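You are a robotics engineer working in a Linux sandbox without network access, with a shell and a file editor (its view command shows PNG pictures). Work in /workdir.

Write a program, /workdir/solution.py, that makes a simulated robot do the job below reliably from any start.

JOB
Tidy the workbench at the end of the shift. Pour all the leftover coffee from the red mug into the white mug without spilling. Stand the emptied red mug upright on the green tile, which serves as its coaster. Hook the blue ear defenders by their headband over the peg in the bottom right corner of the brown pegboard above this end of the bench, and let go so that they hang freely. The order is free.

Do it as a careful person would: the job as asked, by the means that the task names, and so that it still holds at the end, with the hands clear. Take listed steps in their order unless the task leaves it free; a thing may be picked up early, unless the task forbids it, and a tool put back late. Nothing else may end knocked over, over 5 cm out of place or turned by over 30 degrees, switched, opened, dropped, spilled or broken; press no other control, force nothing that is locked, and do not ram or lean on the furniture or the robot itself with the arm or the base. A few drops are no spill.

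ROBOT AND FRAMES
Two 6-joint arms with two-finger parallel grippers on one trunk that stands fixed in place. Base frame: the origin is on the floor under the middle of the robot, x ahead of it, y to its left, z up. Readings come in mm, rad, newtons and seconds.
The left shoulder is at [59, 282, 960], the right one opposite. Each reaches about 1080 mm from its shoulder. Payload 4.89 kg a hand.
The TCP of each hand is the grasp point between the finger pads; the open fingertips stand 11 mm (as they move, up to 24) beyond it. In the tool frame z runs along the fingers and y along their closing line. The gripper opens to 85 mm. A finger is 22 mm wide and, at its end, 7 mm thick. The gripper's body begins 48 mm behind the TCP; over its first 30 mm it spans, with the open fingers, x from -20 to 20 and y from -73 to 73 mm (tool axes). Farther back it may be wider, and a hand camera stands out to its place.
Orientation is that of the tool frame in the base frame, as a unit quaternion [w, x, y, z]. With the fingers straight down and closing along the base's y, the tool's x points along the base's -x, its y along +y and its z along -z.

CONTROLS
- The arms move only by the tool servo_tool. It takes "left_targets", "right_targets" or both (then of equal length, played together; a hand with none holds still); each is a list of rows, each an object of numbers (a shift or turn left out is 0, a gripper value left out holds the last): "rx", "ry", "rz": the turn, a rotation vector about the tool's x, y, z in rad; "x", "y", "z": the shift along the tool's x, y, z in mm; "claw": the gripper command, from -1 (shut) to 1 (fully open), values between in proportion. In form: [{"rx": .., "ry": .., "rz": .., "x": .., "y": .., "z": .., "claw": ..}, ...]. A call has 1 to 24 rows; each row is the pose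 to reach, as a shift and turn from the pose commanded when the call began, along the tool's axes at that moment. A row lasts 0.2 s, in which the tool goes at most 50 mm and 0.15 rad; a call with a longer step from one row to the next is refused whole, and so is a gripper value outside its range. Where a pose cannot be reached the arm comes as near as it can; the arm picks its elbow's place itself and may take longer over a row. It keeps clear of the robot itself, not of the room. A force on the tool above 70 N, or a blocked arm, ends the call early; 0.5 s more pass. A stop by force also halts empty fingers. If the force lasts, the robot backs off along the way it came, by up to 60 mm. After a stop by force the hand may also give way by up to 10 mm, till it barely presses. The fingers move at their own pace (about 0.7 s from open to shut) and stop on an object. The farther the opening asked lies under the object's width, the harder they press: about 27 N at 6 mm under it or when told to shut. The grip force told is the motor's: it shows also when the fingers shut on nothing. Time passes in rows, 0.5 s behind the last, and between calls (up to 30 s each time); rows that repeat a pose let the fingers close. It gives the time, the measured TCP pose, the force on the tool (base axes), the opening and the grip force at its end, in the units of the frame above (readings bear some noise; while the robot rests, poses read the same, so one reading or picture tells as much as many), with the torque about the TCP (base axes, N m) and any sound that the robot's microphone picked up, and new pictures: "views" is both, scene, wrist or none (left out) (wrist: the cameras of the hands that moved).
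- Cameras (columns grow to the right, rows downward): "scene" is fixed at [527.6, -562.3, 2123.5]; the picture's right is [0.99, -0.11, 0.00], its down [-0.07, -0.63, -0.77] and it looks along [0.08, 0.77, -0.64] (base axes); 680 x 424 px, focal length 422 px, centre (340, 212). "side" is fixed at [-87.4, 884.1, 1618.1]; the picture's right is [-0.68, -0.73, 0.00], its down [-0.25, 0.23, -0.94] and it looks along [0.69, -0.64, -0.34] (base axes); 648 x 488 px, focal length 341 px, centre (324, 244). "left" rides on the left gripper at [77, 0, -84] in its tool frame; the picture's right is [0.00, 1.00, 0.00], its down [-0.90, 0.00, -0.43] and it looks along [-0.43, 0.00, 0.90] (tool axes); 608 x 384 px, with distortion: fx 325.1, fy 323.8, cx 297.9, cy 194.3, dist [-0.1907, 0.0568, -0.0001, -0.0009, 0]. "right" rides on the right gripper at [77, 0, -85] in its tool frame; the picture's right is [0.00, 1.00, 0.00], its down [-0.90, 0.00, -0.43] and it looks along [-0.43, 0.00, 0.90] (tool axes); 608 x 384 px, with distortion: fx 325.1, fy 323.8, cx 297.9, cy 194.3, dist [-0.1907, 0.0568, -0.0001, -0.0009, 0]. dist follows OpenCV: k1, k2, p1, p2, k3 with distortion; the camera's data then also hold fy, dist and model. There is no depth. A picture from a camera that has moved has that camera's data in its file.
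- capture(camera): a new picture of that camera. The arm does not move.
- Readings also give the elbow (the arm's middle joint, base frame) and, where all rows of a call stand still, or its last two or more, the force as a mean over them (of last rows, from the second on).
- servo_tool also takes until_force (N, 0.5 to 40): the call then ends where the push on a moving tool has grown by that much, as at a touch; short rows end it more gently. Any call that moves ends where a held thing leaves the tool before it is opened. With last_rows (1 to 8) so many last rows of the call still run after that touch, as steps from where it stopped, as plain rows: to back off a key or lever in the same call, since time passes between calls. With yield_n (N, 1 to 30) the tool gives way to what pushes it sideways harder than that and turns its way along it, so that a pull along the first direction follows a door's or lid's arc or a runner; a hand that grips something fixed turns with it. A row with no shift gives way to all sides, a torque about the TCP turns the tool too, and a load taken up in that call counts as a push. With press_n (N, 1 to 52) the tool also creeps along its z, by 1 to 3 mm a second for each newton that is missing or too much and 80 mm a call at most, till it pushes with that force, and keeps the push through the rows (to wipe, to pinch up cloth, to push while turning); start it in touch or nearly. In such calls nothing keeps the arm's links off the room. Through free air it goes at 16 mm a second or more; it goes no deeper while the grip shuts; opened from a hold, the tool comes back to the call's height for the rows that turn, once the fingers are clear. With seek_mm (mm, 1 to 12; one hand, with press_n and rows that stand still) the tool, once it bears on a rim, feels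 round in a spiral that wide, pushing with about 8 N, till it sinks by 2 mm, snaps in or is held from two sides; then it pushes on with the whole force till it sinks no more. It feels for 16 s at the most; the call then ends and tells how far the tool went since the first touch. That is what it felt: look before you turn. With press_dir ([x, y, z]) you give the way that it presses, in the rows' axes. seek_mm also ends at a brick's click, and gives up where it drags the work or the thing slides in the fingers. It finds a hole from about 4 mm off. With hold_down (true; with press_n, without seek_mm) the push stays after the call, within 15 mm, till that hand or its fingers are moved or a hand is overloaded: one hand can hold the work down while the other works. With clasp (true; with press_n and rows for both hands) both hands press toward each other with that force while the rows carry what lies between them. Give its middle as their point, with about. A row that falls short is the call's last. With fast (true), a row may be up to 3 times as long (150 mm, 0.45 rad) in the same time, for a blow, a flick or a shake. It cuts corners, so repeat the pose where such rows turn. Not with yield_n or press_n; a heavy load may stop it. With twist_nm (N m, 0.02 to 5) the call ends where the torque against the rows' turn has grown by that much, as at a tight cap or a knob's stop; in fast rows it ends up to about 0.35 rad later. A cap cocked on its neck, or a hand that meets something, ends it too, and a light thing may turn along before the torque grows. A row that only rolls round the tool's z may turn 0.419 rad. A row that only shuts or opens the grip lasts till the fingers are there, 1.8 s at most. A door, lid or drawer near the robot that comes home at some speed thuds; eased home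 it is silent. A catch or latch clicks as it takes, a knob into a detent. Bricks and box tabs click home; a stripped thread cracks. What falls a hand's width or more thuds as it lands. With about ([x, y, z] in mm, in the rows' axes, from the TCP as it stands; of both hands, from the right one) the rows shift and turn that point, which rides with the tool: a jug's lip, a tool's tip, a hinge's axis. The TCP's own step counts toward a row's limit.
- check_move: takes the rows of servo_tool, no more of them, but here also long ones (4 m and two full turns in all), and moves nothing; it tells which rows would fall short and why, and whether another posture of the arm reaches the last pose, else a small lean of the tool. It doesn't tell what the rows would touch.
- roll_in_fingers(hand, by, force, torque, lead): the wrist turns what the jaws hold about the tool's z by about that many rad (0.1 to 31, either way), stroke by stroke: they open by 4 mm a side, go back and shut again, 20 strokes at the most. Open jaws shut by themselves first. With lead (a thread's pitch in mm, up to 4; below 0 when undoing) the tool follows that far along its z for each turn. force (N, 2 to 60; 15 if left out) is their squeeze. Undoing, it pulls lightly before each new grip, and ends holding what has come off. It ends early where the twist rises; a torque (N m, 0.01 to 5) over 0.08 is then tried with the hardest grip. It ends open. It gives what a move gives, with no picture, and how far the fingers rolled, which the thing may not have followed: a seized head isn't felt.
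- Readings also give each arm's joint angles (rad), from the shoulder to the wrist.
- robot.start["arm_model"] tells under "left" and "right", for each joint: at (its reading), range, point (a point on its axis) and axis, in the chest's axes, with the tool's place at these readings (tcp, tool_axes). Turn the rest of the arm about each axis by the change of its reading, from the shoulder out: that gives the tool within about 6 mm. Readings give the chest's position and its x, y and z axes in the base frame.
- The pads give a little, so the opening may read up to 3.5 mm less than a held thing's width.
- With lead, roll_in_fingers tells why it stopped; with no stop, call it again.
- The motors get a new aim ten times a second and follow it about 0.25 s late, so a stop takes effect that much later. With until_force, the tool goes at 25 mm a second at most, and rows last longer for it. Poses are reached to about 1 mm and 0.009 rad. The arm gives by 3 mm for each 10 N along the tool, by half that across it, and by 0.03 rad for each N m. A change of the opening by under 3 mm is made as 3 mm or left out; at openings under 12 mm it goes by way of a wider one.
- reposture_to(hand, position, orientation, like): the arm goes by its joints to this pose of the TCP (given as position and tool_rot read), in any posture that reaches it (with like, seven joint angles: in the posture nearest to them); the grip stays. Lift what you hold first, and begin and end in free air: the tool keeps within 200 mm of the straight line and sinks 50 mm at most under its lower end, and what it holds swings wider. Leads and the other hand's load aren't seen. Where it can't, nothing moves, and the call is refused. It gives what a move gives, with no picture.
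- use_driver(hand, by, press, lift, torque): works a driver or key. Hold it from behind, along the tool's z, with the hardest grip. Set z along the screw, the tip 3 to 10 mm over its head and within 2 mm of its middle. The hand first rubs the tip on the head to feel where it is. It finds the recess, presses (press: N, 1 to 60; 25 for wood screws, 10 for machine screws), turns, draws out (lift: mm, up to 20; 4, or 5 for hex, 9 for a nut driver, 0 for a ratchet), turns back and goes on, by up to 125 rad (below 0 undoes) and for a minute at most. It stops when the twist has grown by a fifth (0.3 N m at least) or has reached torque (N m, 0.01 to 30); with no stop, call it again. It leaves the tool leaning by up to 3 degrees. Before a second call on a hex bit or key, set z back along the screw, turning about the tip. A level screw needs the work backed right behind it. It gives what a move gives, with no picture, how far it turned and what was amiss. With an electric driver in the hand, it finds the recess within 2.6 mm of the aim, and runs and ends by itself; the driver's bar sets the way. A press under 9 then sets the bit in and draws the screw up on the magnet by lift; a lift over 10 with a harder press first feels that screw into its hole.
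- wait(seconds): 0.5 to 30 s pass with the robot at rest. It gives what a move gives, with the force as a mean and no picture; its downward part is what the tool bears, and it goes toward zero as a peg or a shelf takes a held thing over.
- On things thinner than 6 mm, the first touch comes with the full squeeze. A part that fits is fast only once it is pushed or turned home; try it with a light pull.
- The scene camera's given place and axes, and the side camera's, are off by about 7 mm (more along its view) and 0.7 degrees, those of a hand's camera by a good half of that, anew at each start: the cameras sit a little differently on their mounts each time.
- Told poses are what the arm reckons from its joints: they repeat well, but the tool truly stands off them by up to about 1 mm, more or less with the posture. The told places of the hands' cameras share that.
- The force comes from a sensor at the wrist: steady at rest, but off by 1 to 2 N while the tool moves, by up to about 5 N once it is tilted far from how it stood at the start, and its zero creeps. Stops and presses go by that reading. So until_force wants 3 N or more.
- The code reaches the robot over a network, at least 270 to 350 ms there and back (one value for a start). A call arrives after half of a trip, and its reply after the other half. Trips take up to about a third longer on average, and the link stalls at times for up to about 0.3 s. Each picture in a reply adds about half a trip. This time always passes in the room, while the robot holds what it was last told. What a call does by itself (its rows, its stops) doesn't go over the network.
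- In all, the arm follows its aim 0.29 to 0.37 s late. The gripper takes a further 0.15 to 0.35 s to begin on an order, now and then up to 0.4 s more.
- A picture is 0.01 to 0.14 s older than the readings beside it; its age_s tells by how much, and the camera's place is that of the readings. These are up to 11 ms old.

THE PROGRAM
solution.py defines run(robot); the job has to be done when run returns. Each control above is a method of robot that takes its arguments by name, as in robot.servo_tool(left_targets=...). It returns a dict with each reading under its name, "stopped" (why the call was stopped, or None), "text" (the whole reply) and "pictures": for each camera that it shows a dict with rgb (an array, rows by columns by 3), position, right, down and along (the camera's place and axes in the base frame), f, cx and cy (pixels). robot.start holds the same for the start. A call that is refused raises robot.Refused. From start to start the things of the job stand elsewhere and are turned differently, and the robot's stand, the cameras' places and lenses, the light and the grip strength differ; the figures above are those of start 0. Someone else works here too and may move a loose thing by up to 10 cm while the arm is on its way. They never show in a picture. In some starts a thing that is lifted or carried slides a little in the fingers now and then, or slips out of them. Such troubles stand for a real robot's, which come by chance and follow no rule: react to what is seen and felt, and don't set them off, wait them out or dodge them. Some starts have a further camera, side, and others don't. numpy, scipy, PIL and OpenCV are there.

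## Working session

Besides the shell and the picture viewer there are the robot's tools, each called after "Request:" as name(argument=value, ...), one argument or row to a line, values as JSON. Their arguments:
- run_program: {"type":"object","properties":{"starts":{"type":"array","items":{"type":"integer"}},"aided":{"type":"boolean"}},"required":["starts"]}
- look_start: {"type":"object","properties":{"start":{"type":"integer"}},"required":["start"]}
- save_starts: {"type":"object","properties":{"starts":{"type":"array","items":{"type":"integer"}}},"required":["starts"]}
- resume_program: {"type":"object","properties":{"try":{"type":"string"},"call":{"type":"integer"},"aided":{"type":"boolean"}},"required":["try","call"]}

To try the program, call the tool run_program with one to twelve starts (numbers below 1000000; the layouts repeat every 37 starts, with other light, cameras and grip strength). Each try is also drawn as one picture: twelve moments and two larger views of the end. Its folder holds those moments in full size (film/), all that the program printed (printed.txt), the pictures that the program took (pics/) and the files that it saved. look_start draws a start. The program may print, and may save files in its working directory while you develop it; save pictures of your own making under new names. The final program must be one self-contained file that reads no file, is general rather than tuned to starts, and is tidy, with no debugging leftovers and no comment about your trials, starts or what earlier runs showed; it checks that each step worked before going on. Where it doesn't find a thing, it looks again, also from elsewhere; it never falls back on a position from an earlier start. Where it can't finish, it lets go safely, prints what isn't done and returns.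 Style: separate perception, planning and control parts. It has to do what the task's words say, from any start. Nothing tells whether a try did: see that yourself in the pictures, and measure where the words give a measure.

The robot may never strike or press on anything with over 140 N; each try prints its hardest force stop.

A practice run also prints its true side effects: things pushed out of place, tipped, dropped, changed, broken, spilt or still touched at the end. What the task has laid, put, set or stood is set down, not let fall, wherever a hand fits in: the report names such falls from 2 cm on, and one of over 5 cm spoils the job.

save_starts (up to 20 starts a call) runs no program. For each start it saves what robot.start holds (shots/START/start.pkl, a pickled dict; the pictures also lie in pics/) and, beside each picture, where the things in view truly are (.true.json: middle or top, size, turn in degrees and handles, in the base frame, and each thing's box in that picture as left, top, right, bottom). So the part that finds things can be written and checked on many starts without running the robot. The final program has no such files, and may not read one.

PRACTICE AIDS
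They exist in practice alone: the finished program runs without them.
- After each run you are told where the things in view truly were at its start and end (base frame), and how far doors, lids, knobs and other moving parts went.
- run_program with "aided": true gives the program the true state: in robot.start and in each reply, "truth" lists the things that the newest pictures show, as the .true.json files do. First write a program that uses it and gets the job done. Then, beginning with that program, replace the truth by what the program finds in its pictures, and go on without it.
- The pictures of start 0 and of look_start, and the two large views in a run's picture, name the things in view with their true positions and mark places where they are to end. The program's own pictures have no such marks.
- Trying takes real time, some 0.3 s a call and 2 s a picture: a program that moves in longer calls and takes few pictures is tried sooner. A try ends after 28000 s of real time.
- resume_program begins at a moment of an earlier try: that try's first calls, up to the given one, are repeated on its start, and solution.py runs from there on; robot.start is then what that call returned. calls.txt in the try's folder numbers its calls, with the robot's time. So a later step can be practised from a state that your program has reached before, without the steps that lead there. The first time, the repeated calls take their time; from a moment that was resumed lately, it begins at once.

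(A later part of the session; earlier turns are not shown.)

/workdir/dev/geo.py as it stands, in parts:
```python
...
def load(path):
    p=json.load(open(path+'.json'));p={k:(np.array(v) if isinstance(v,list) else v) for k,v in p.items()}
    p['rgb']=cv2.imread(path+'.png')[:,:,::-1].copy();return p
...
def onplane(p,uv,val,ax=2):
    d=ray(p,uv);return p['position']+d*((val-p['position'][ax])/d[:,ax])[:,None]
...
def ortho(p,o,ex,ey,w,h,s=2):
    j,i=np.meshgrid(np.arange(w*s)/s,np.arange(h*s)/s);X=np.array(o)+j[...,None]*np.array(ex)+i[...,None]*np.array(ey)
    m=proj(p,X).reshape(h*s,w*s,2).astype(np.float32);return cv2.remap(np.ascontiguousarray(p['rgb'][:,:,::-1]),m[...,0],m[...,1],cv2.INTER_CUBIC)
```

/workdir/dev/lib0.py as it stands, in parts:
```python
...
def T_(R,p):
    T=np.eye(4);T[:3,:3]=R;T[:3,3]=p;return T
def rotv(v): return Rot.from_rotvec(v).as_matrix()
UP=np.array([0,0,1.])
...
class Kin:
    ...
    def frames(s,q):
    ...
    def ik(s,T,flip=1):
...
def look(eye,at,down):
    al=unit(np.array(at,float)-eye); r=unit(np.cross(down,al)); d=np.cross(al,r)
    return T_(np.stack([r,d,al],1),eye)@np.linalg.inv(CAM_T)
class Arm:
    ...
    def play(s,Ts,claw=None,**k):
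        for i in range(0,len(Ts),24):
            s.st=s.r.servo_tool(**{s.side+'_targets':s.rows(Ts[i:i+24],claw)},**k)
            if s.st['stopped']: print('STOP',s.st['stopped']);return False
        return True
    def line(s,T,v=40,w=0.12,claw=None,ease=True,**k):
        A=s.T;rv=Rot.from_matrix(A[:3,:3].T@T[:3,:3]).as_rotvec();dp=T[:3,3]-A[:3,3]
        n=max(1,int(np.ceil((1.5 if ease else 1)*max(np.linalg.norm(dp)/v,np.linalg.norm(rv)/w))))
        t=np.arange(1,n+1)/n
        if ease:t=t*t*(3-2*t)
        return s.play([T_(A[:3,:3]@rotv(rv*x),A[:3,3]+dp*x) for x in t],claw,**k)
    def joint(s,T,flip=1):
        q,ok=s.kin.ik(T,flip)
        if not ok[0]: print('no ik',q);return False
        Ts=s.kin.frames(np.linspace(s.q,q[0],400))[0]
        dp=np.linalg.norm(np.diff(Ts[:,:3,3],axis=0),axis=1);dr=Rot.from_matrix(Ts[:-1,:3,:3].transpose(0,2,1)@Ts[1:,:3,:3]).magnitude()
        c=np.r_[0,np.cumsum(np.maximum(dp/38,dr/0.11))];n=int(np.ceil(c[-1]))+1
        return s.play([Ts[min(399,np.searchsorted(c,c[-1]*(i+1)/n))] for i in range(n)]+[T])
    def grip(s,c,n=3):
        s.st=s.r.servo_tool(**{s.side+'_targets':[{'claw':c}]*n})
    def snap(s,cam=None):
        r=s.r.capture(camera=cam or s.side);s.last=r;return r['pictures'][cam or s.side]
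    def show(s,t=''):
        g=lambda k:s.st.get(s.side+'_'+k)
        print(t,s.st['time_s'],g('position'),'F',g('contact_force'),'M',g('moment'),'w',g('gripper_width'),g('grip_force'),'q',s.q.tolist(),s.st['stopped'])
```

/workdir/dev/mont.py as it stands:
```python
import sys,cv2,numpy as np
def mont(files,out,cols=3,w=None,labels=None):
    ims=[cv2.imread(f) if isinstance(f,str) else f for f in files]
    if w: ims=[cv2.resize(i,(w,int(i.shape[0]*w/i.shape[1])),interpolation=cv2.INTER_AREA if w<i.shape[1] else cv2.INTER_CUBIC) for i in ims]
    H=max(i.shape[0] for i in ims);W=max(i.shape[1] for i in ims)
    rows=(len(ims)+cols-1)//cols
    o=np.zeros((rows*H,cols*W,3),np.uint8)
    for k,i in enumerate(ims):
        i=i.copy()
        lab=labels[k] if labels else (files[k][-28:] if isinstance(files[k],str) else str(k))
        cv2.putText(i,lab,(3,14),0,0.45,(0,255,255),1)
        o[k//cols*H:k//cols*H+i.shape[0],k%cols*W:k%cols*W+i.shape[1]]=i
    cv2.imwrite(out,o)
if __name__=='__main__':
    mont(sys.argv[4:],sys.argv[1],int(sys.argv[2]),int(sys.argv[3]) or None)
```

Request:
run_program(
  starts=[0],
  aided=true,
)

```text
start 0: the program ran to its end; ended at 70 s after 40 calls; force stops 0; side effects: none; picture: runs/005_start0/film.png
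truly, at the start (base frame, mm): mug middle [601.0, 136.0, 907.0], turned -105.0 degrees; mug middle [758.0, 300.0, 907.0], turned 0.0 degrees; subway tile middle [881.0, 111.0, 864.0], turned 106.0 degrees; ear defenders middle [412.0, 444.0, 901.0], turned 164.0 degrees; bottom right south pegboard hook top [995.0, 382.0, 1602.0], turned -90.0 degrees; dust mask middle [691.0, -413.0, 1228.0], turned -94.0 degrees; safety goggles middle [884.0, -447.0, 1233.0], turned -84.0 degrees; dust mask middle [737.0, -189.0, 862.0], turned -80.0 degrees
truly, at the end (base frame, mm): mug middle [601.0, 136.0, 907.0], turned -105.0 degrees; mug middle [758.0, 300.0, 907.0], turned 0.0 degrees; subway tile middle [881.0, 111.0, 864.0], turned 106.0 degrees; ear defenders middle [982.0, 385.0, 1518.0], turned -88.0 degrees; bottom right south pegboard hook top [995.0, 382.0, 1602.0], turned -90.0 degrees; dust mask middle [691.0, -413.0, 1228.0], turned -94.0 degrees; paint brush middle [1010.0, 559.0, 1700.0], turned 180.0 degrees; safety goggles middle [884.0, -447.0, 1233.0], turned -84.0 degrees
9.2] F [0.1, 0.0, 0.1] M [0.0, 0.02, -0.01] w 85.1 0.1 q [0.009, 0.099, 0.819, 0.92, 1.571, 0.009] None
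x990 39.9 [933.2, 417.5, 1514.0] F [-1.8, 3.2, 2.2] M [0.09, 0.52, -0.57] w 50.9 26.6 q [-0.211, 0.613, 0.742, 3.021, 1.358, 0.023] None
x995 41.7 [937.7, 416.9, 1512.6] F [-1.5, 4.0, 1.9] M [0.06, 0.59, -0.58] w 50.9 26.1 q [-0.206, 0.627, 0.717, 3.0, 1.367, 0.014] None
x1000 43.6 [943.4, 416.2, 1514.0] F [-1.7, 3.7, 1.9] M [0.06, 0.5, -0.58] w 50.9 26.1 q [-0.204, 0.648, 0.679, 2.985, 1.368, 0.014] None
x1004 45.3 [947.5, 417.3, 1513.0] F [-2.2, 3.7, 1.6] M [0.05, 0.5, -0.55] w 50.9 26.3 q [-0.204, 0.663, 0.658, 2.983, 1.367, 0.021] None
x1008 47.1 [951.1, 416.9, 1513.1] F [-2.1, 3.3, 2.3] M [0.05, 0.45, -0.54] w 50.9 26.2 q [-0.202, 0.679, 0.634, 2.974, 1.368, 0.021] None
x1012 48.9 [955.3, 416.8, 1513.2] F [-6.6, 3.6, 0.0] M [0.11, 0.69, -0.71] w 50.9 27.0 q [-0.199, 0.693, 0.602, 2.946, 1.377, 0.014] None
x1016 50.7 [955.3, 417.8, 1514.7] F [-11.0, 3.2, -0.5] M [0.1, 0.85, -0.52] w 50.9 27.2 q [-0.204, 0.696, 0.593, 2.944, 1.363, 0.014] None
    {'name': 'ear defenders', 'centre': [987.0, 380.0, 1553.0], 'size': [126.0, 191.0, 82.0], 'yaw': -91.0, 'tilt': 90, 'foot_top_z': [1458.0, 1649.0], 'handles': [[1010.0, 380.0, 1643.0]]}
STOP stopped in row 13 (left hand): the force on the tool changed by as much as was asked; the commanded pose now lies on the row's line, as far along as the tool got
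seat 56.7 [951.4, 417.2, 1481.3] F [-0.7, 3.1, 2.5] M [0.09, 0.76, -0.44] w 51.2 26.4 q [-0.204, 0.653, 0.756, 3.072, 1.363, 0.021] stopped in row 13 (left hand): the force on the tool changed by as much as was asked; the commanded pose now lies on the row's line, as far along as the tool got
seat 58.6 [951.3, 417.2, 1481.7] F [0.0, 3.4, 1.8] M [0.09, 0.71, -0.49] w 51.2 26.3 q [-0.204, 0.653, 0.756, 3.068, 1.363, 0.019] None
    {'name': 'ear defenders', 'centre': [982.0, 380.0, 1521.0], 'size': [126.0, 191.0, 82.0], 'yaw': -91.0, 'tilt': 91, 'foot_top_z': [1424.0, 1617.0], 'handles': [[1004.0, 380.0, 1611.0]]}
open 61.3 [951.2, 417.2, 1481.7] F [0.0, 3.4, 3.8] M [0.02, 0.62, -0.48] w 61.4 0.3 q [-0.204, 0.653, 0.756, 3.068, 1.363, 0.019] None
back 64.8 [852.0, 417.4, 1473.1] F [0.0, 3.6, 3.9] M [0.03, 0.63, -0.52] w 61.4 0.0 q [-0.243, 0.365, 1.22, 3.245, 1.325, 0.023] None
    {'name': 'ear defenders', 'centre': [982.0, 385.0, 1518.0], 'size': [126.0, 191.0, 82.0], 'yaw': -88.0, 'tilt': 96, 'foot_top_z': [1413.0, 1622.0], 'handles': [[997.0, 377.0, 1609.0]]}
```

```bash
cd /workdir; head -12 runs/005_start0/printed.txt; python3 dev/mont.py /tmp/a.png 3 0 $(ls runs/005_start0/pics/*.png | grep -v 000_)
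```

```text
pre 6.5 [462.2, 491.2, 1011.1] F [-0.1, -0.1, 0.1] M [0.02, -0.03, 0.02] w 60.5 0.0 q [-0.583, -0.152, 2.026, 1.733, 1.454, -2.442] None
down 12.0 [458.0, 474.5, 922.8] F [-0.4, -0.3, 0.2] M [0.04, -0.03, 0.02] w 60.5 0.1 q [-0.555, -0.072, 2.206, 1.997, 1.45, -2.414] None
shut 14.7 [457.5, 474.5, 922.6] F [-0.6, -0.3, 0.1] M [0.04, 0.0, 0.02] w 50.9 25.8 q [-0.555, -0.073, 2.208, 1.998, 1.45, -2.414] None
lift 19.3 [457.3, 475.2, 962.6] F [-0.2, -0.1, -2.3] M [0.0, -0.11, -0.02] w 50.9 26.2 q [-0.557, -0.129, 2.142, 1.876, 1.449, -2.416] None
    {'name': 'ear defenders', 'centre': [409.0, 445.0, 941.0], 'size': [126.0, 191.0, 82.0], 'yaw': 164.0, 'tilt': 0, 'foot_top_z': [899.0, 982.0], 'handles': [[385.0, 359.0, 917.0]]}
front 31.9 [843.4, 417.8, 1512.7] F [0.5, 3.7, 1.9] M [0.09, 0.73, -0.54] w 50.9 27.1 q [-0.246, 0.346, 1.145, 3.154, 1.325, 0.019] None
    {'name': 'ear defenders', 'centre': [883.0, 380.0, 1548.0], 'size': [126.0, 191.0, 82.0], 'yaw': -90.0, 'tilt': 80, 'foot_top_z': [1447.0, 1649.0], 'handles': [[923.0, 381.0, 1632.0]]}
(array([[ 0.29003712,  0.82389674,  0.        ,  1.99594715,  0.92727031,
        -0.24761019]]), array([False]))
no ik [[ 0.29003712  0.82389674  0.          1.99594715  0.92727031 -0.24761019]]
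R 35.2 [512.6, -281.6, 1379.2] F [0.1, 0.0, 0.1] M [0.0, 0.02, -0.01] w 85.1 0.1 q [0.009, 0.099, 0.819, 0.92, 1.571, 0.009] None
x990 39.9 [933.2, 417.5, 1514.0] F [-1.8, 3.2, 2.2] M [0.09, 0.52, -0.57] w 50.9 26.6 q [-0.211, 0.613, 0.742, 3.021, 1.358, 0.023] None
```

View /tmp/a.png

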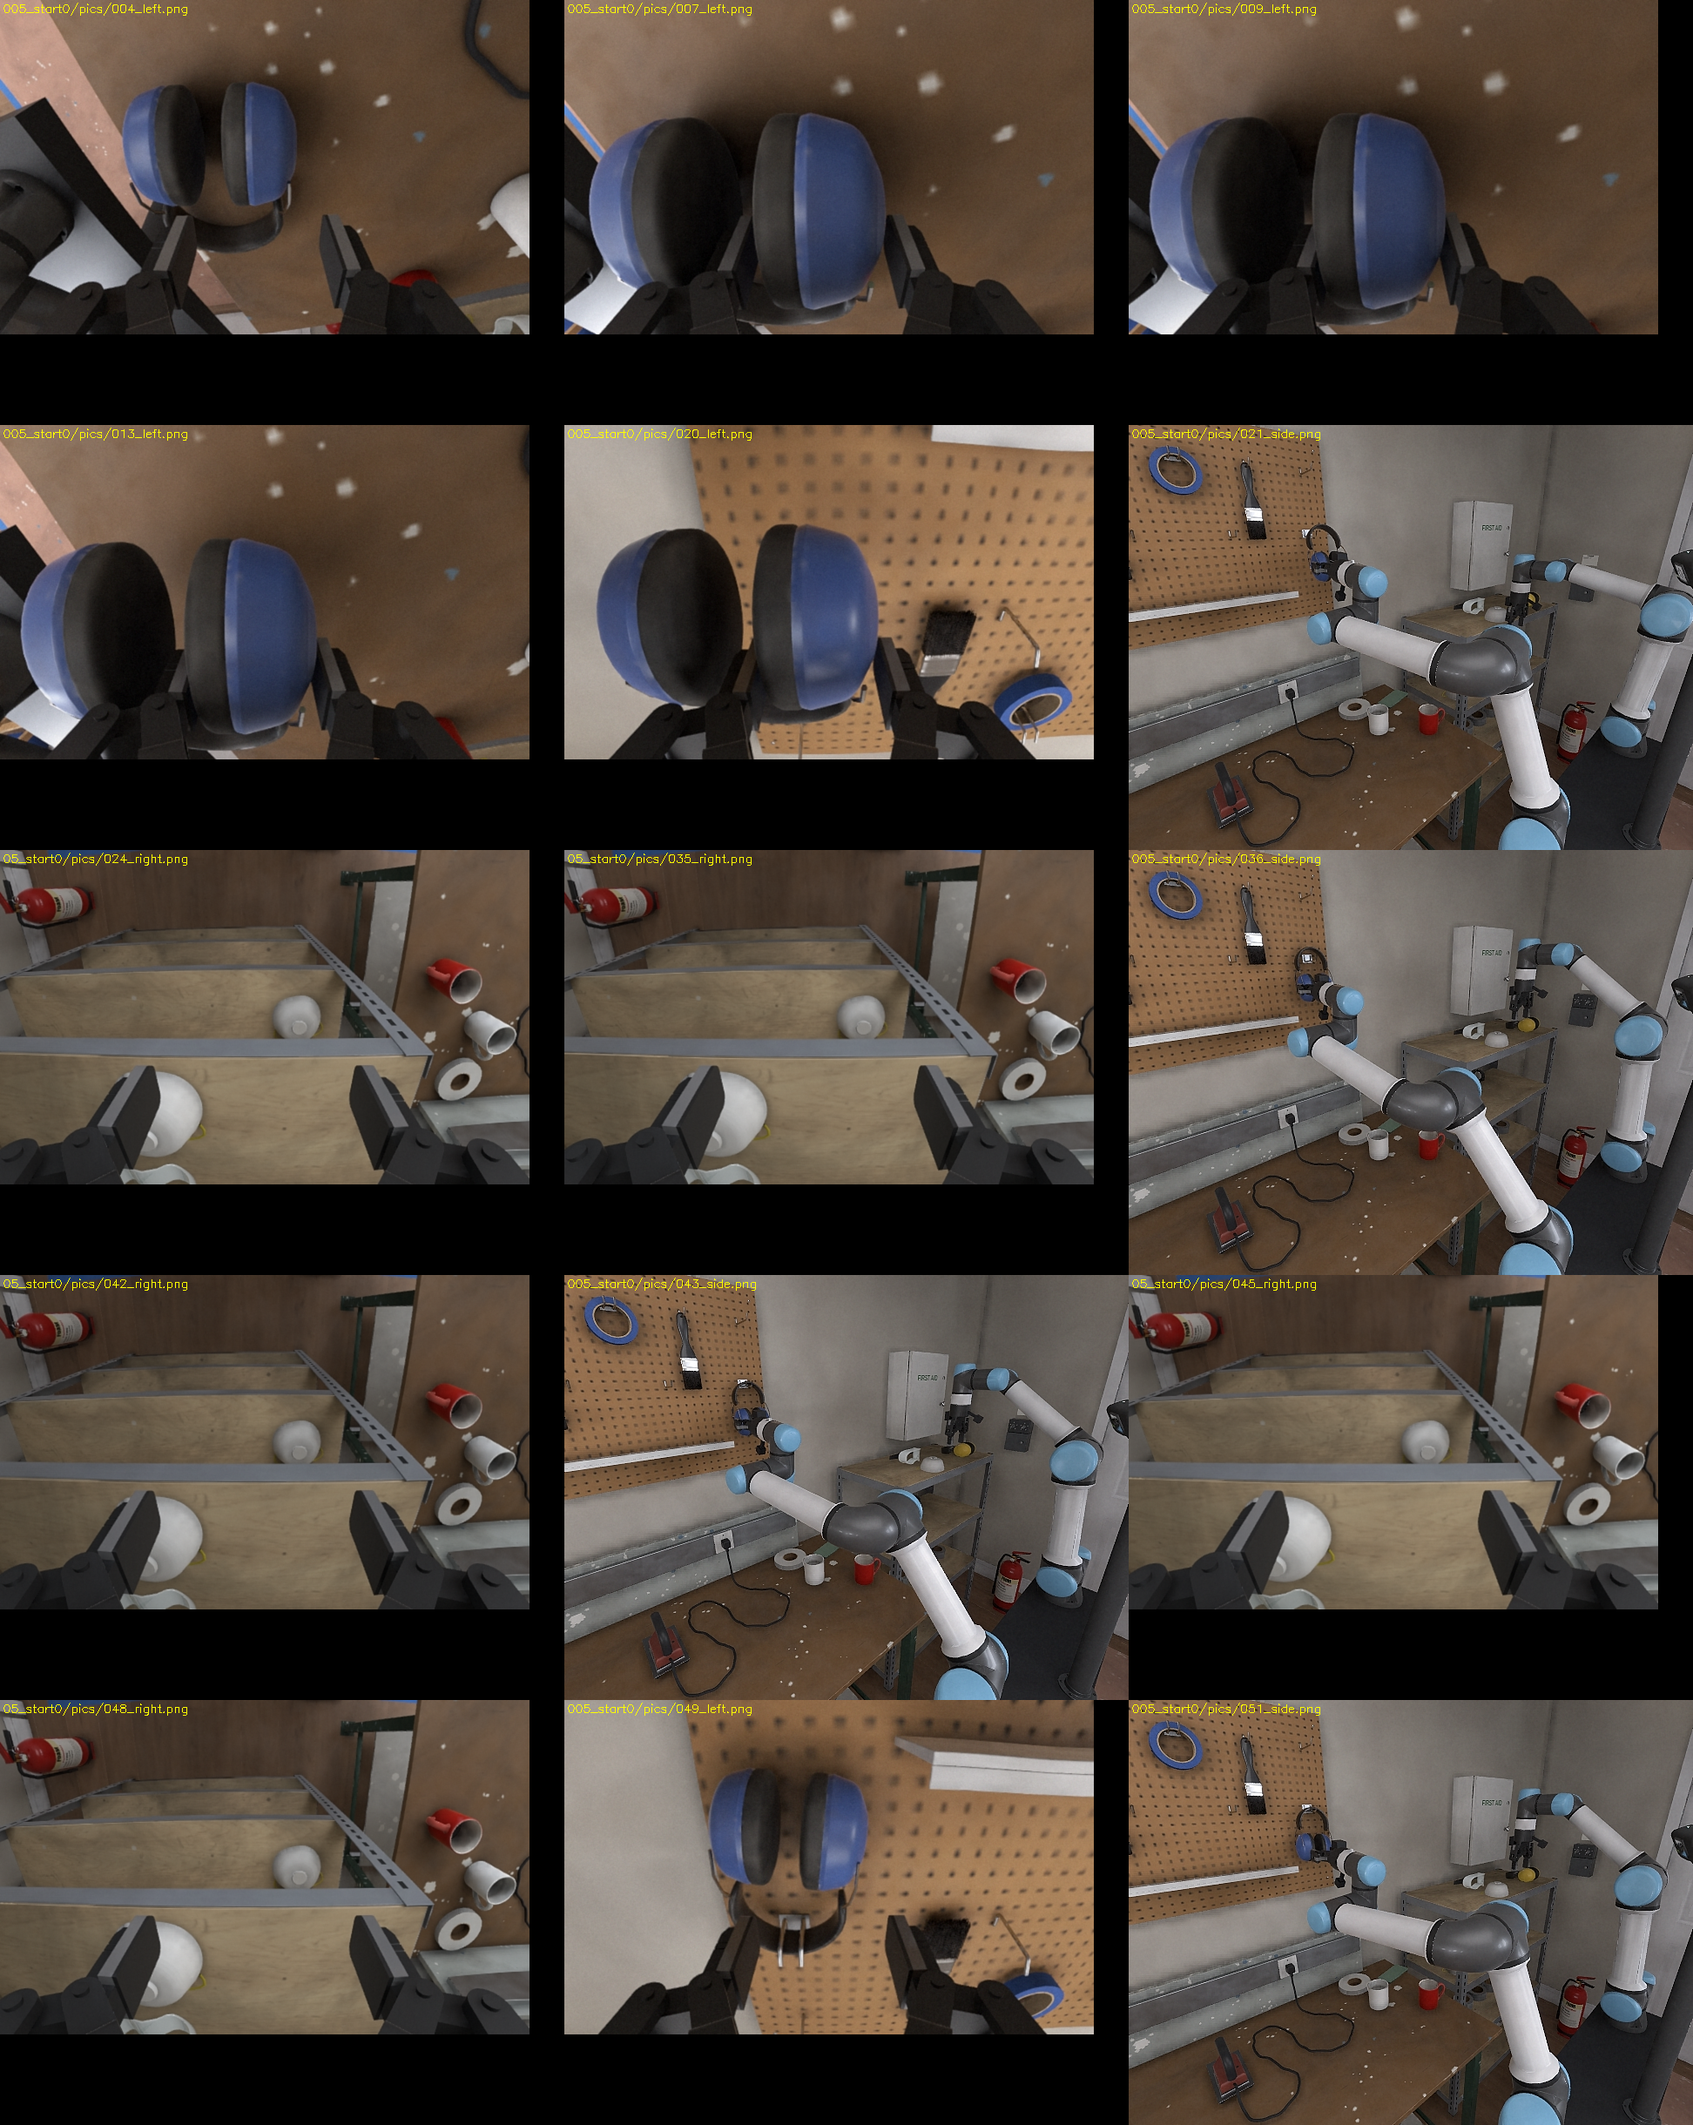

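```bash
cd /workdir; python3 - <<'E'
import sys;sys.path.insert(0,'dev')
from geo import *
L=lambda n:load(f'runs/004_start0/pics/{n:03d}_left')
print(onplane(L(20),[(319,208),(256,208),(382,208),(258.5,208),(380,208)],955),onplane(L(20),[(219,181),(226,172),(222,190)],930))
print(onplane(L(25),[(298,177),(234.5,177),(361.5,177)],955),onplane(L(25),[(298,278)],930))
for z in (865,875,885,895): print(z,onplane(L(20),[(277,204),(359.5,204)],z).round(1).tolist(),onplane(L(22),[(318,215)],z).round(1),onplane(L(25),[(257,175),(332,175)],z).round(1).tolist(),onplane(L(27),[(470,149),(497,177)],z).round(1).tolist())
mont([ortho(L(22),[601-70,136-70,z],[0,1,0],[1,0,0],140,140,3) for z in (865,910,955)]+[ortho(L(27),[601-70,136-90,z],[0,1,0],[1,0,0],140,140,3) for z in (865,910,955)],'/tmp/a.png',3)
E
```

```text
[[609.18144995 151.7410442  955.        ]
 [609.38250326 113.69982883 955.        ]
 [609.10208929 189.56115608 955.        ]
 [609.37208458 115.23431049 955.        ]
 [609.1027658  188.34722357 955.        ]] [[591.92270272  82.92864498 930.        ]
 [585.6870702   87.90088046 930.        ]
 [598.1851137   85.10936767 930.        ]]
[[744.32043204 298.63761866 955.        ]
 [744.29175634 260.48364364 955.        ]
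 [744.19630288 337.46909093 955.        ]] [[815.90807086 299.85086333 930.        ]]
865 [[609.8, 115.7, 865.0], [609.5, 188.1, 865.0]] [[650.4 113.6 865. ]] [[744.5, 266.5, 865.0], [744.4, 332.5, 865.0]] [[626.8, 110.1, 865.0], [650.8, 157.3, 865.0]]
875 [[609.5, 116.9, 875.0], [609.2, 186.7, 875.0]] [[643.5 119.  875. ]] [[744.3, 267.3, 875.0], [744.2, 331.0, 875.0]] [[622.8, 113.3, 875.0], [646.2, 159.5, 875.0]]
885 [[609.1, 118.1, 885.0], [608.9, 185.4, 885.0]] [[636.5 124.4 885. ]] [[744.2, 268.2, 885.0], [744.1, 329.6, 885.0]] [[618.8, 116.5, 885.0], [641.6, 161.6, 885.0]]
895 [[608.8, 119.3, 895.0], [608.6, 184.0, 895.0]] [[629.6 129.8 895. ]] [[744.0, 269.0, 895.0], [743.9, 328.1, 895.0]] [[614.7, 119.7, 895.0], [637.1, 163.7, 895.0]]
```

```bash
cd /workdir; cat > dev/e3.py <<'E'
def run(robot):
    a=Arm(robot,'left');b=Arm(robot,'right')
    tr=robot.start['truth'];mugs=[t for t in tr if t['name']=='mug'];tile=[t for t in tr if t['name']=='subway tile'][0]
    def foot(m):
        y=np.radians(m['yaw']);return np.array([m['centre'][0]-19*np.cos(y),m['centre'][1]-19*np.sin(y),860])
    up=lambda T,d:T_(T[:3,:3],T[:3,3]+np.array(d,float))
    back=lambda T,d:T@T_(np.eye(3),[0,0,-d])
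    Rz=lambda d:rotv(UP*np.radians(d))
    def tru():
        for t in a.last.get('truth',[]):
            if t['name']=='mug':print('   ',t)
    p=np.radians(30);z=np.array([np.cos(p),0,-np.sin(p)]);x=np.array([np.sin(p),0,np.cos(p)])
    G=T_(np.stack([x,np.cross(z,x),z],1),np.array([0,0,58])-3*z)
    M=T_(Rz(-55),foot(mugs[0]));W=foot(mugs[1])
    T=look(np.array([470,20,1050.]),[740,300,960],UP);print(b.kin.ik(T))
    b.line(up(b.T,[-130,0,0]));b.joint(T);b.snap();a.st=b.st
    a.joint(up(back(M@G,80),[0,0,120]));a.line(back(M@G,80));a.show('pre');a.snap()
    a.line(M@G,v=10,until_force=5);a.show('in');a.snap()
    a.grip(-1,1);a.show('shut');a.snap()
    a.line(up(a.T,[0,0,30]),v=5);a.st=robot.wait(seconds=1);a.show('lift');a.snap();tru()
    a.line(up(a.T,[0,0,100]),v=15)
    hd=-90;d=Rz(hd)[:,0]
    def P(t):
        r=np.radians(t);R=Rz(hd)@rotv([0,r,0]);h=min(130,max(20,31/max(np.tan(r),1e-3)+10)) if t<89 else 20
        return T_(R,W-8*d+UP*(95+h)-R@[39,0,95])@G
    a.line(P(0),v=20,w=0.06);a.show('over');a.snap();b.snap()
    a.play([P(t) for t in np.linspace(0,50,25)[1:]]);a.show('50');a.snap();b.snap()
    for t0 in (50,62,74,86,98):
        a.play([P(t) for t in np.linspace(t0,t0+12,11)[1:]]);a.show(str(t0+12));a.snap();b.snap();tru()
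    a.st=robot.wait(seconds=2);a.show('held');a.snap();b.snap()
    a.play([P(t) for t in np.linspace(110,0,37)[1:]]);a.st=robot.wait(seconds=1);a.show('back');a.snap();b.snap();tru()
    D=T_(Rz(-45),[tile['centre'][0],tile['centre'][1],868])@G
    a.line(up(D,[0,0,130]),v=25,w=0.08);a.snap()
    a.line(up(D,[0,0,15]),v=20)
    a.line(up(D,[0,0,-8]),v=2,until_force=4,ease=False);a.show('down')
    a.grip(1,1);a.line(back(a.T,90),v=15);a.snap();a.line(up(a.T,[0,0,120]))
    a.joint(look(np.array([740,290,1150.]),[758,300,900],np.array([0,1,0])));a.snap();tru()
E
cat dev/lib0.py dev/e3.py > solution.py; python3 - <<'E'
import sys;sys.path.insert(0,'dev')
from lib0 import *
T=look(np.array([470,20,1050.]),[740,300,960],UP);k=Kin('right');q,ok=k.ik(T);print(q,ok,T[:3,3],k.frames(q)[1:4])
k=Kin('left');Rz=lambda d:rotv(UP*np.radians(d))
p=np.radians(30);z=np.array([np.cos(p),0,-np.sin(p)]);x=np.array([np.sin(p),0,np.cos(p)])
G=T_(np.stack([x,np.cross(z,x),z],1),np.array([0,0,58])-3*z)
def s(T):
    q,ok=k.ik(T);print(q.round(2),ok,[v.round()[0].tolist() for v in k.frames(q)[1:4]])
s(T_(Rz(-55),[606,154,860])@G)
for t in (0,50,80,110):
    R=Rz(-90)@rotv([0,np.radians(t),0]);s(T_(R,np.array([739,308,985])-R@[39,0,95])@G)
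s(T_(Rz(-45),[881,111,868])@G)
E
```

```text
[[ 0.56543037  0.31096695  1.89737316  3.09281358  1.38516806 -0.15005341]] [ True] [ 548.90635752  101.8288152  1057.92664787] (array([[ 169.80136019, -350.32660975, 1364.61621321]]), array([[ 435.77043711, -181.55850652, 1131.28859491]]), array([[ 417.48272728,  -34.4623569 , 1208.64673885]]))
[[-0.1   0.47  2.29  3.46  0.71  2.41]] [ True] [[250.0, 439.0, 1340.0], [395.0, 454.0, 976.0], [484.0, 328.0, 1040.0]]
[[-0.4   0.62  1.42  1.45  0.65  0.87]] [ True] [[289.0, 516.0, 1305.0], [611.0, 651.0, 1126.0], [739.0, 559.0, 1070.0]]
[[-0.17  0.46  1.38  1.81  1.4   1.39]] [ True] [[245.0, 453.0, 1341.0], [617.0, 519.0, 1235.0], [739.0, 404.0, 1232.0]]
[[0.03 0.49 1.3  1.78 1.92 1.6 ]] [ True] [[261.0, 415.0, 1335.0], [643.0, 404.0, 1248.0], [739.0, 267.0, 1247.0]]
[[0.21 0.61 1.2  1.57 2.42 1.88]] [ True] [[298.0, 370.0, 1308.0], [671.0, 293.0, 1215.0], [739.0, 142.0, 1192.0]]
[[0.04 0.87 1.44 3.21 0.94 2.71]] [ True] [[385.0, 408.0, 1234.0], [674.0, 397.0, 970.0], [731.0, 261.0, 1048.0]]
```

```bash
cd /workdir; tail -3 runs/005_start0/calls.txt; python3 - <<'E'
s=open('dev/e3.py').read()
s=s.replace("tr=robot.start['truth'];mugs=[t for t in tr if t['name']=='mug'];tile=[t for t in tr if t['name']=='subway tile'][0]","mugs=[dict(centre=[601,136],yaw=-105),dict(centre=[758,300],yaw=0)];tile=dict(centre=[881,111])")
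s=s.replace("[470,20,1050.]","[400,-10,1070.]").replace("Rz(-45)","Rz(-75)")
s=s.replace("a.joint(up(back(M@G,80),[0,0,120]))","a.grip(1,1);a.line(up(a.T,[-250,0,-50]));a.joint(up(back(M@G,80),[0,0,120]))")
open('dev/e3.py','w').write(s)
import sys;sys.path.insert(0,'dev')
from lib0 import *
k=Kin('left');Rz=lambda d:rotv(UP*np.radians(d))
p=np.radians(30);z=np.array([np.cos(p),0,-np.sin(p)]);x=np.array([np.sin(p),0,np.cos(p)])
G=T_(np.stack([x,np.cross(z,x),z],1),np.array([0,0,58])-3*z)
def s(T):
    q,ok=k.ik(T);print(q.round(2),ok,[v.round()[0].tolist() for v in k.frames(q)[1:4]])
s(T_(Rz(-75),[881,111,868])@G)
s(T_(Rz(-55),[606-40,154+57,860+160])@G)
q0=np.array([-0.3,0,1.6,3.2,1.3,0]);q1=k.ik(T_(Rz(-55),[606-40,154+57,860+160])@G)[0][0]
print(k.frames(np.linspace(q0,q1,6))[0][:,:3,3].round())
E
cat dev/lib0.py dev/e3.py > solution.py
```

```text
38 65.7 s capture
39 69.7 s wait
40 70.0 s capture
[[-0.04  0.91  1.22  2.49  0.56  2.  ]] [ True] [[395.0, 433.0, 1221.0], [727.0, 446.0, 1013.0], [826.0, 316.0, 1048.0]]
[[-0.26 -0.09  2.3   2.74  0.62  2.2 ]] [ True] [[22.0, 410.0, 1383.0], [326.0, 492.0, 1150.0], [444.0, 385.0, 1200.0]]
[[ 713.  414. 1480.]
 [ 717.  378. 1384.]
 [ 701.  338. 1291.]
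 [ 667.  296. 1208.]
 [ 621.  254. 1136.]
 [ 565.  213. 1080.]]
```

Request:
resume_program(
  try="runs/005_start0",
  call=39,
  aided=true,
)

```text
start 0: the program ran to its end; ended at 178 s after 56 calls; force stops 0; side effects: none; picture: runs/006_start0/film.png
truly, at the start (base frame, mm): mug middle [601.0, 136.0, 907.0], turned -105.0 degrees; mug middle [758.0, 300.0, 907.0], turned 0.0 degrees; subway tile middle [881.0, 111.0, 864.0], turned 106.0 degrees; ear defenders middle [412.0, 444.0, 901.0], turned 164.0 degrees; bottom right south pegboard hook top [995.0, 382.0, 1602.0], turned -90.0 degrees; dust mask middle [691.0, -413.0, 1228.0], turned -94.0 degrees; safety goggles middle [884.0, -447.0, 1233.0], turned -84.0 degrees; dust mask middle [737.0, -189.0, 862.0], turned -80.0 degrees
truly, at the end (base frame, mm): mug middle [871.0, 94.0, 915.0], turned -126.0 degrees; mug middle [758.0, 300.0, 907.0], turned 0.0 degrees; subway tile middle [881.0, 111.0, 864.0], turned 106.0 degrees; ear defenders middle [982.0, 385.0, 1518.0], turned -88.0 degrees; bottom right south pegboard hook top [995.0, 382.0, 1602.0], turned -90.0 degrees; edge banding roll middle [920.0, 300.0, 871.0], turned -90.0 degrees; edge iron plug middle [962.0, 550.0, 1030.0], turned -90.0 degrees; edge iron cord middle [752.0, 635.0, 872.0]; dust mask middle [737.0, -189.0, 862.0], turned -80.0 degrees
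 78.0, 95.0], 'yaw': 0.0, 'tilt': 0, 'foot_top_z': [860.0, 955.0], 'handles': [[812.0, 300.0, 915.0]]}
98 135.6 [739.1, 336.7, 1020.6] F [-0.6, 0.8, -2.0] M [-0.24, -0.05, -0.06] w 76.8 26.4 q [0.143, 0.564, 1.255, 1.702, 2.229, 1.759] None
    {'name': 'mug', 'centre': [725.0, 351.0, 1007.0], 'size': [116.0, 78.0, 95.0], 'yaw': 174.0, 'tilt': 98, 'foot_top_z': [934.0, 1080.0], 'handles': [[684.0, 347.0, 972.0]]}
    {'name': 'mug', 'centre': [758.0, 300.0, 907.0], 'size': [116.0, 78.0, 95.0], 'yaw': 0.0, 'tilt': 0, 'foot_top_z': [860.0, 955.0], 'handles': [[812.0, 300.0, 915.0]]}
110 139.8 [739.2, 327.4, 1026.2] F [-1.0, 1.0, -1.9] M [-0.26, -0.06, -0.1] w 76.8 25.9 q [0.206, 0.616, 1.218, 1.599, 2.419, 1.878] None
    {'name': 'mug', 'centre': [725.0, 344.0, 1015.0], 'size': [116.0, 78.0, 95.0], 'yaw': 164.0, 'tilt': 110, 'foot_top_z': [936.0, 1094.0], 'handles': [[684.0, 348.0, 981.0]]}
    {'name': 'mug', 'centre': [758.0, 300.0, 907.0], 'size': [116.0, 78.0, 95.0], 'yaw': 0.0, 'tilt': 0, 'foot_top_z': [860.0, 955.0], 'handles': [[812.0, 300.0, 915.0]]}
held 143.7 [739.1, 327.3, 1026.3] F [-1.2, 1.2, -1.8] M [-0.28, -0.09, -0.14] w 76.8 26.7 q [0.206, 0.614, 1.218, 1.599, 2.419, 1.878] None
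back 155.8 [739.4, 350.0, 1049.3] F [0.0, -0.2, -0.1] M [0.37, 0.02, 0.0] w 76.8 26.4 q [-0.398, 0.538, 1.29, 1.239, 0.644, 0.874] None
    {'name': 'mug', 'centre': [725.0, 334.0, 1038.0], 'size': [116.0, 78.0, 95.0], 'yaw': -140.0, 'tilt': 0, 'foot_top_z': [990.0, 1086.0], 'handles': [[684.0, 300.0, 1046.0]]}
    {'name': 'mug', 'centre': [758.0, 300.0, 907.0], 'size': [116.0, 78.0, 95.0], 'yaw': 0.0, 'tilt': 0, 'foot_top_z': [860.0, 955.0], 'handles': [[812.0, 300.0, 915.0]]}
STOP stopped in row 11 (left hand): the force on the tool changed by as much as was asked; the commanded pose now lies on the row's line, as far along as the tool got
down 167.6 [880.2, 113.6, 927.0] F [0.4, 0.1, 0.3] M [0.34, 0.16, -0.08] w 76.8 26.7 q [-0.038, 0.911, 1.22, 2.496, 0.565, 1.995] stopped in row 11 (left hand): the force on the tool changed by as much as was asked; the commanded pose now lies on the row's line, as far along as the tool got
    {'name': 'mug', 'centre': [871.0, 94.0, 915.0], 'size': [116.0, 78.0, 95.0], 'yaw': -126.0, 'tilt': 0, 'foot_top_z': [868.0, 963.0], 'handles': [[840.0, 51.0, 923.0]]}
    {'name': 'mug', 'centre': [758.0, 300.0, 907.0], 'size': [116.0, 78.0, 95.0], 'yaw': 0.0, 'tilt': 0, 'foot_top_z': [860.0, 955.0], 'handles': [[812.0, 300.0, 915.0]]}
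```

```bash
cd /workdir; grep -v name runs/006_start0/printed.txt | cut -c1-130; python3 dev/mont.py /tmp/a.png 4 480 $(ls runs/006_start0/pics/*left.png | tail -16);  python3 dev/mont.py /tmp/b.png 3 0 $(ls runs/006_start0/pics/*right.png | tail -9)
```

```text
(array([[ 0.60471114,  0.13660198,  2.05916151,  3.08249462,  1.46625481,
        -0.08488425]]), array([ True]))
pre 91.3 [564.2, 213.5, 959.3] F [0.0, 1.0, 1.9] M [0.11, 0.17, -0.07] w 85.1 0.0 q [-0.264, 0.216, 2.436, 3.187, 0.618, 2.197] No
in 96.5 [604.6, 156.5, 918.7] F [0.2, 1.1, 2.6] M [0.16, 0.24, -0.1] w 85.1 0.0 q [-0.101, 0.468, 2.295, 3.468, 0.714, 2.412] None
shut 99.5 [604.5, 156.5, 918.9] F [1.1, 1.3, 2.8] M [0.07, 0.23, -0.06] w 76.8 26.2 q [-0.101, 0.468, 2.297, 3.47, 0.716, 2.419] N
lift 104.6 [605.0, 156.4, 949.0] F [1.0, 0.8, -1.7] M [0.17, 0.23, -0.19] w 76.8 26.8 q [-0.099, 0.38, 2.288, 3.374, 0.717, 2.419]
over 112.7 [738.8, 349.7, 1049.4] F [-0.1, -0.2, -1.6] M [0.27, -0.01, 0.0] w 76.8 26.9 q [-0.396, 0.536, 1.29, 1.243, 0.648, 0.87
50 119.5 [739.5, 361.6, 1000.8] F [-0.3, -0.2, -3.5] M [0.0, -0.05, 0.01] w 76.8 26.6 q [-0.175, 0.457, 1.37, 1.794, 1.4, 1.393] N
62 123.5 [739.2, 359.1, 1001.1] F [-0.1, 0.2, -3.9] M [-0.06, -0.01, 0.0] w 76.8 26.5 q [-0.096, 0.464, 1.358, 1.82, 1.604, 1.473]
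74 127.6 [738.0, 353.6, 1005.1] F [-0.3, 0.2, -3.3] M [-0.08, -0.05, -0.02] w 76.8 26.5 q [-0.014, 0.478, 1.344, 1.831, 1.815, 1.5
86 131.6 [739.5, 346.4, 1014.6] F [-0.8, 0.4, -2.7] M [-0.12, -0.09, -0.05] w 76.8 26.8 q [0.066, 0.513, 1.302, 1.789, 2.023, 1.64
98 135.6 [739.1, 336.7, 1020.6] F [-0.6, 0.8, -2.0] M [-0.24, -0.05, -0.06] w 76.8 26.4 q [0.143, 0.564, 1.255, 1.702, 2.229, 1.75
110 139.8 [739.2, 327.4, 1026.2] F [-1.0, 1.0, -1.9] M [-0.26, -0.06, -0.1] w 76.8 25.9 q [0.206, 0.616, 1.218, 1.599, 2.419, 1.87
held 143.7 [739.1, 327.3, 1026.3] F [-1.2, 1.2, -1.8] M [-0.28, -0.09, -0.14] w 76.8 26.7 q [0.206, 0.614, 1.218, 1.599, 2.419, 1.
back 155.8 [739.4, 350.0, 1049.3] F [0.0, -0.2, -0.1] M [0.37, 0.02, 0.0] w 76.8 26.4 q [-0.398, 0.538, 1.29, 1.239, 0.644, 0.874]
STOP stopped in row 11 (left hand): the force on the tool changed by as much as was asked; the commanded pose now lies on the row'
down 167.6 [880.2, 113.6, 927.0] F [0.4, 0.1, 0.3] M [0.34, 0.16, -0.08] w 76.8 26.7 q [-0.038, 0.911, 1.22, 2.496, 0.565, 1.995] 
```

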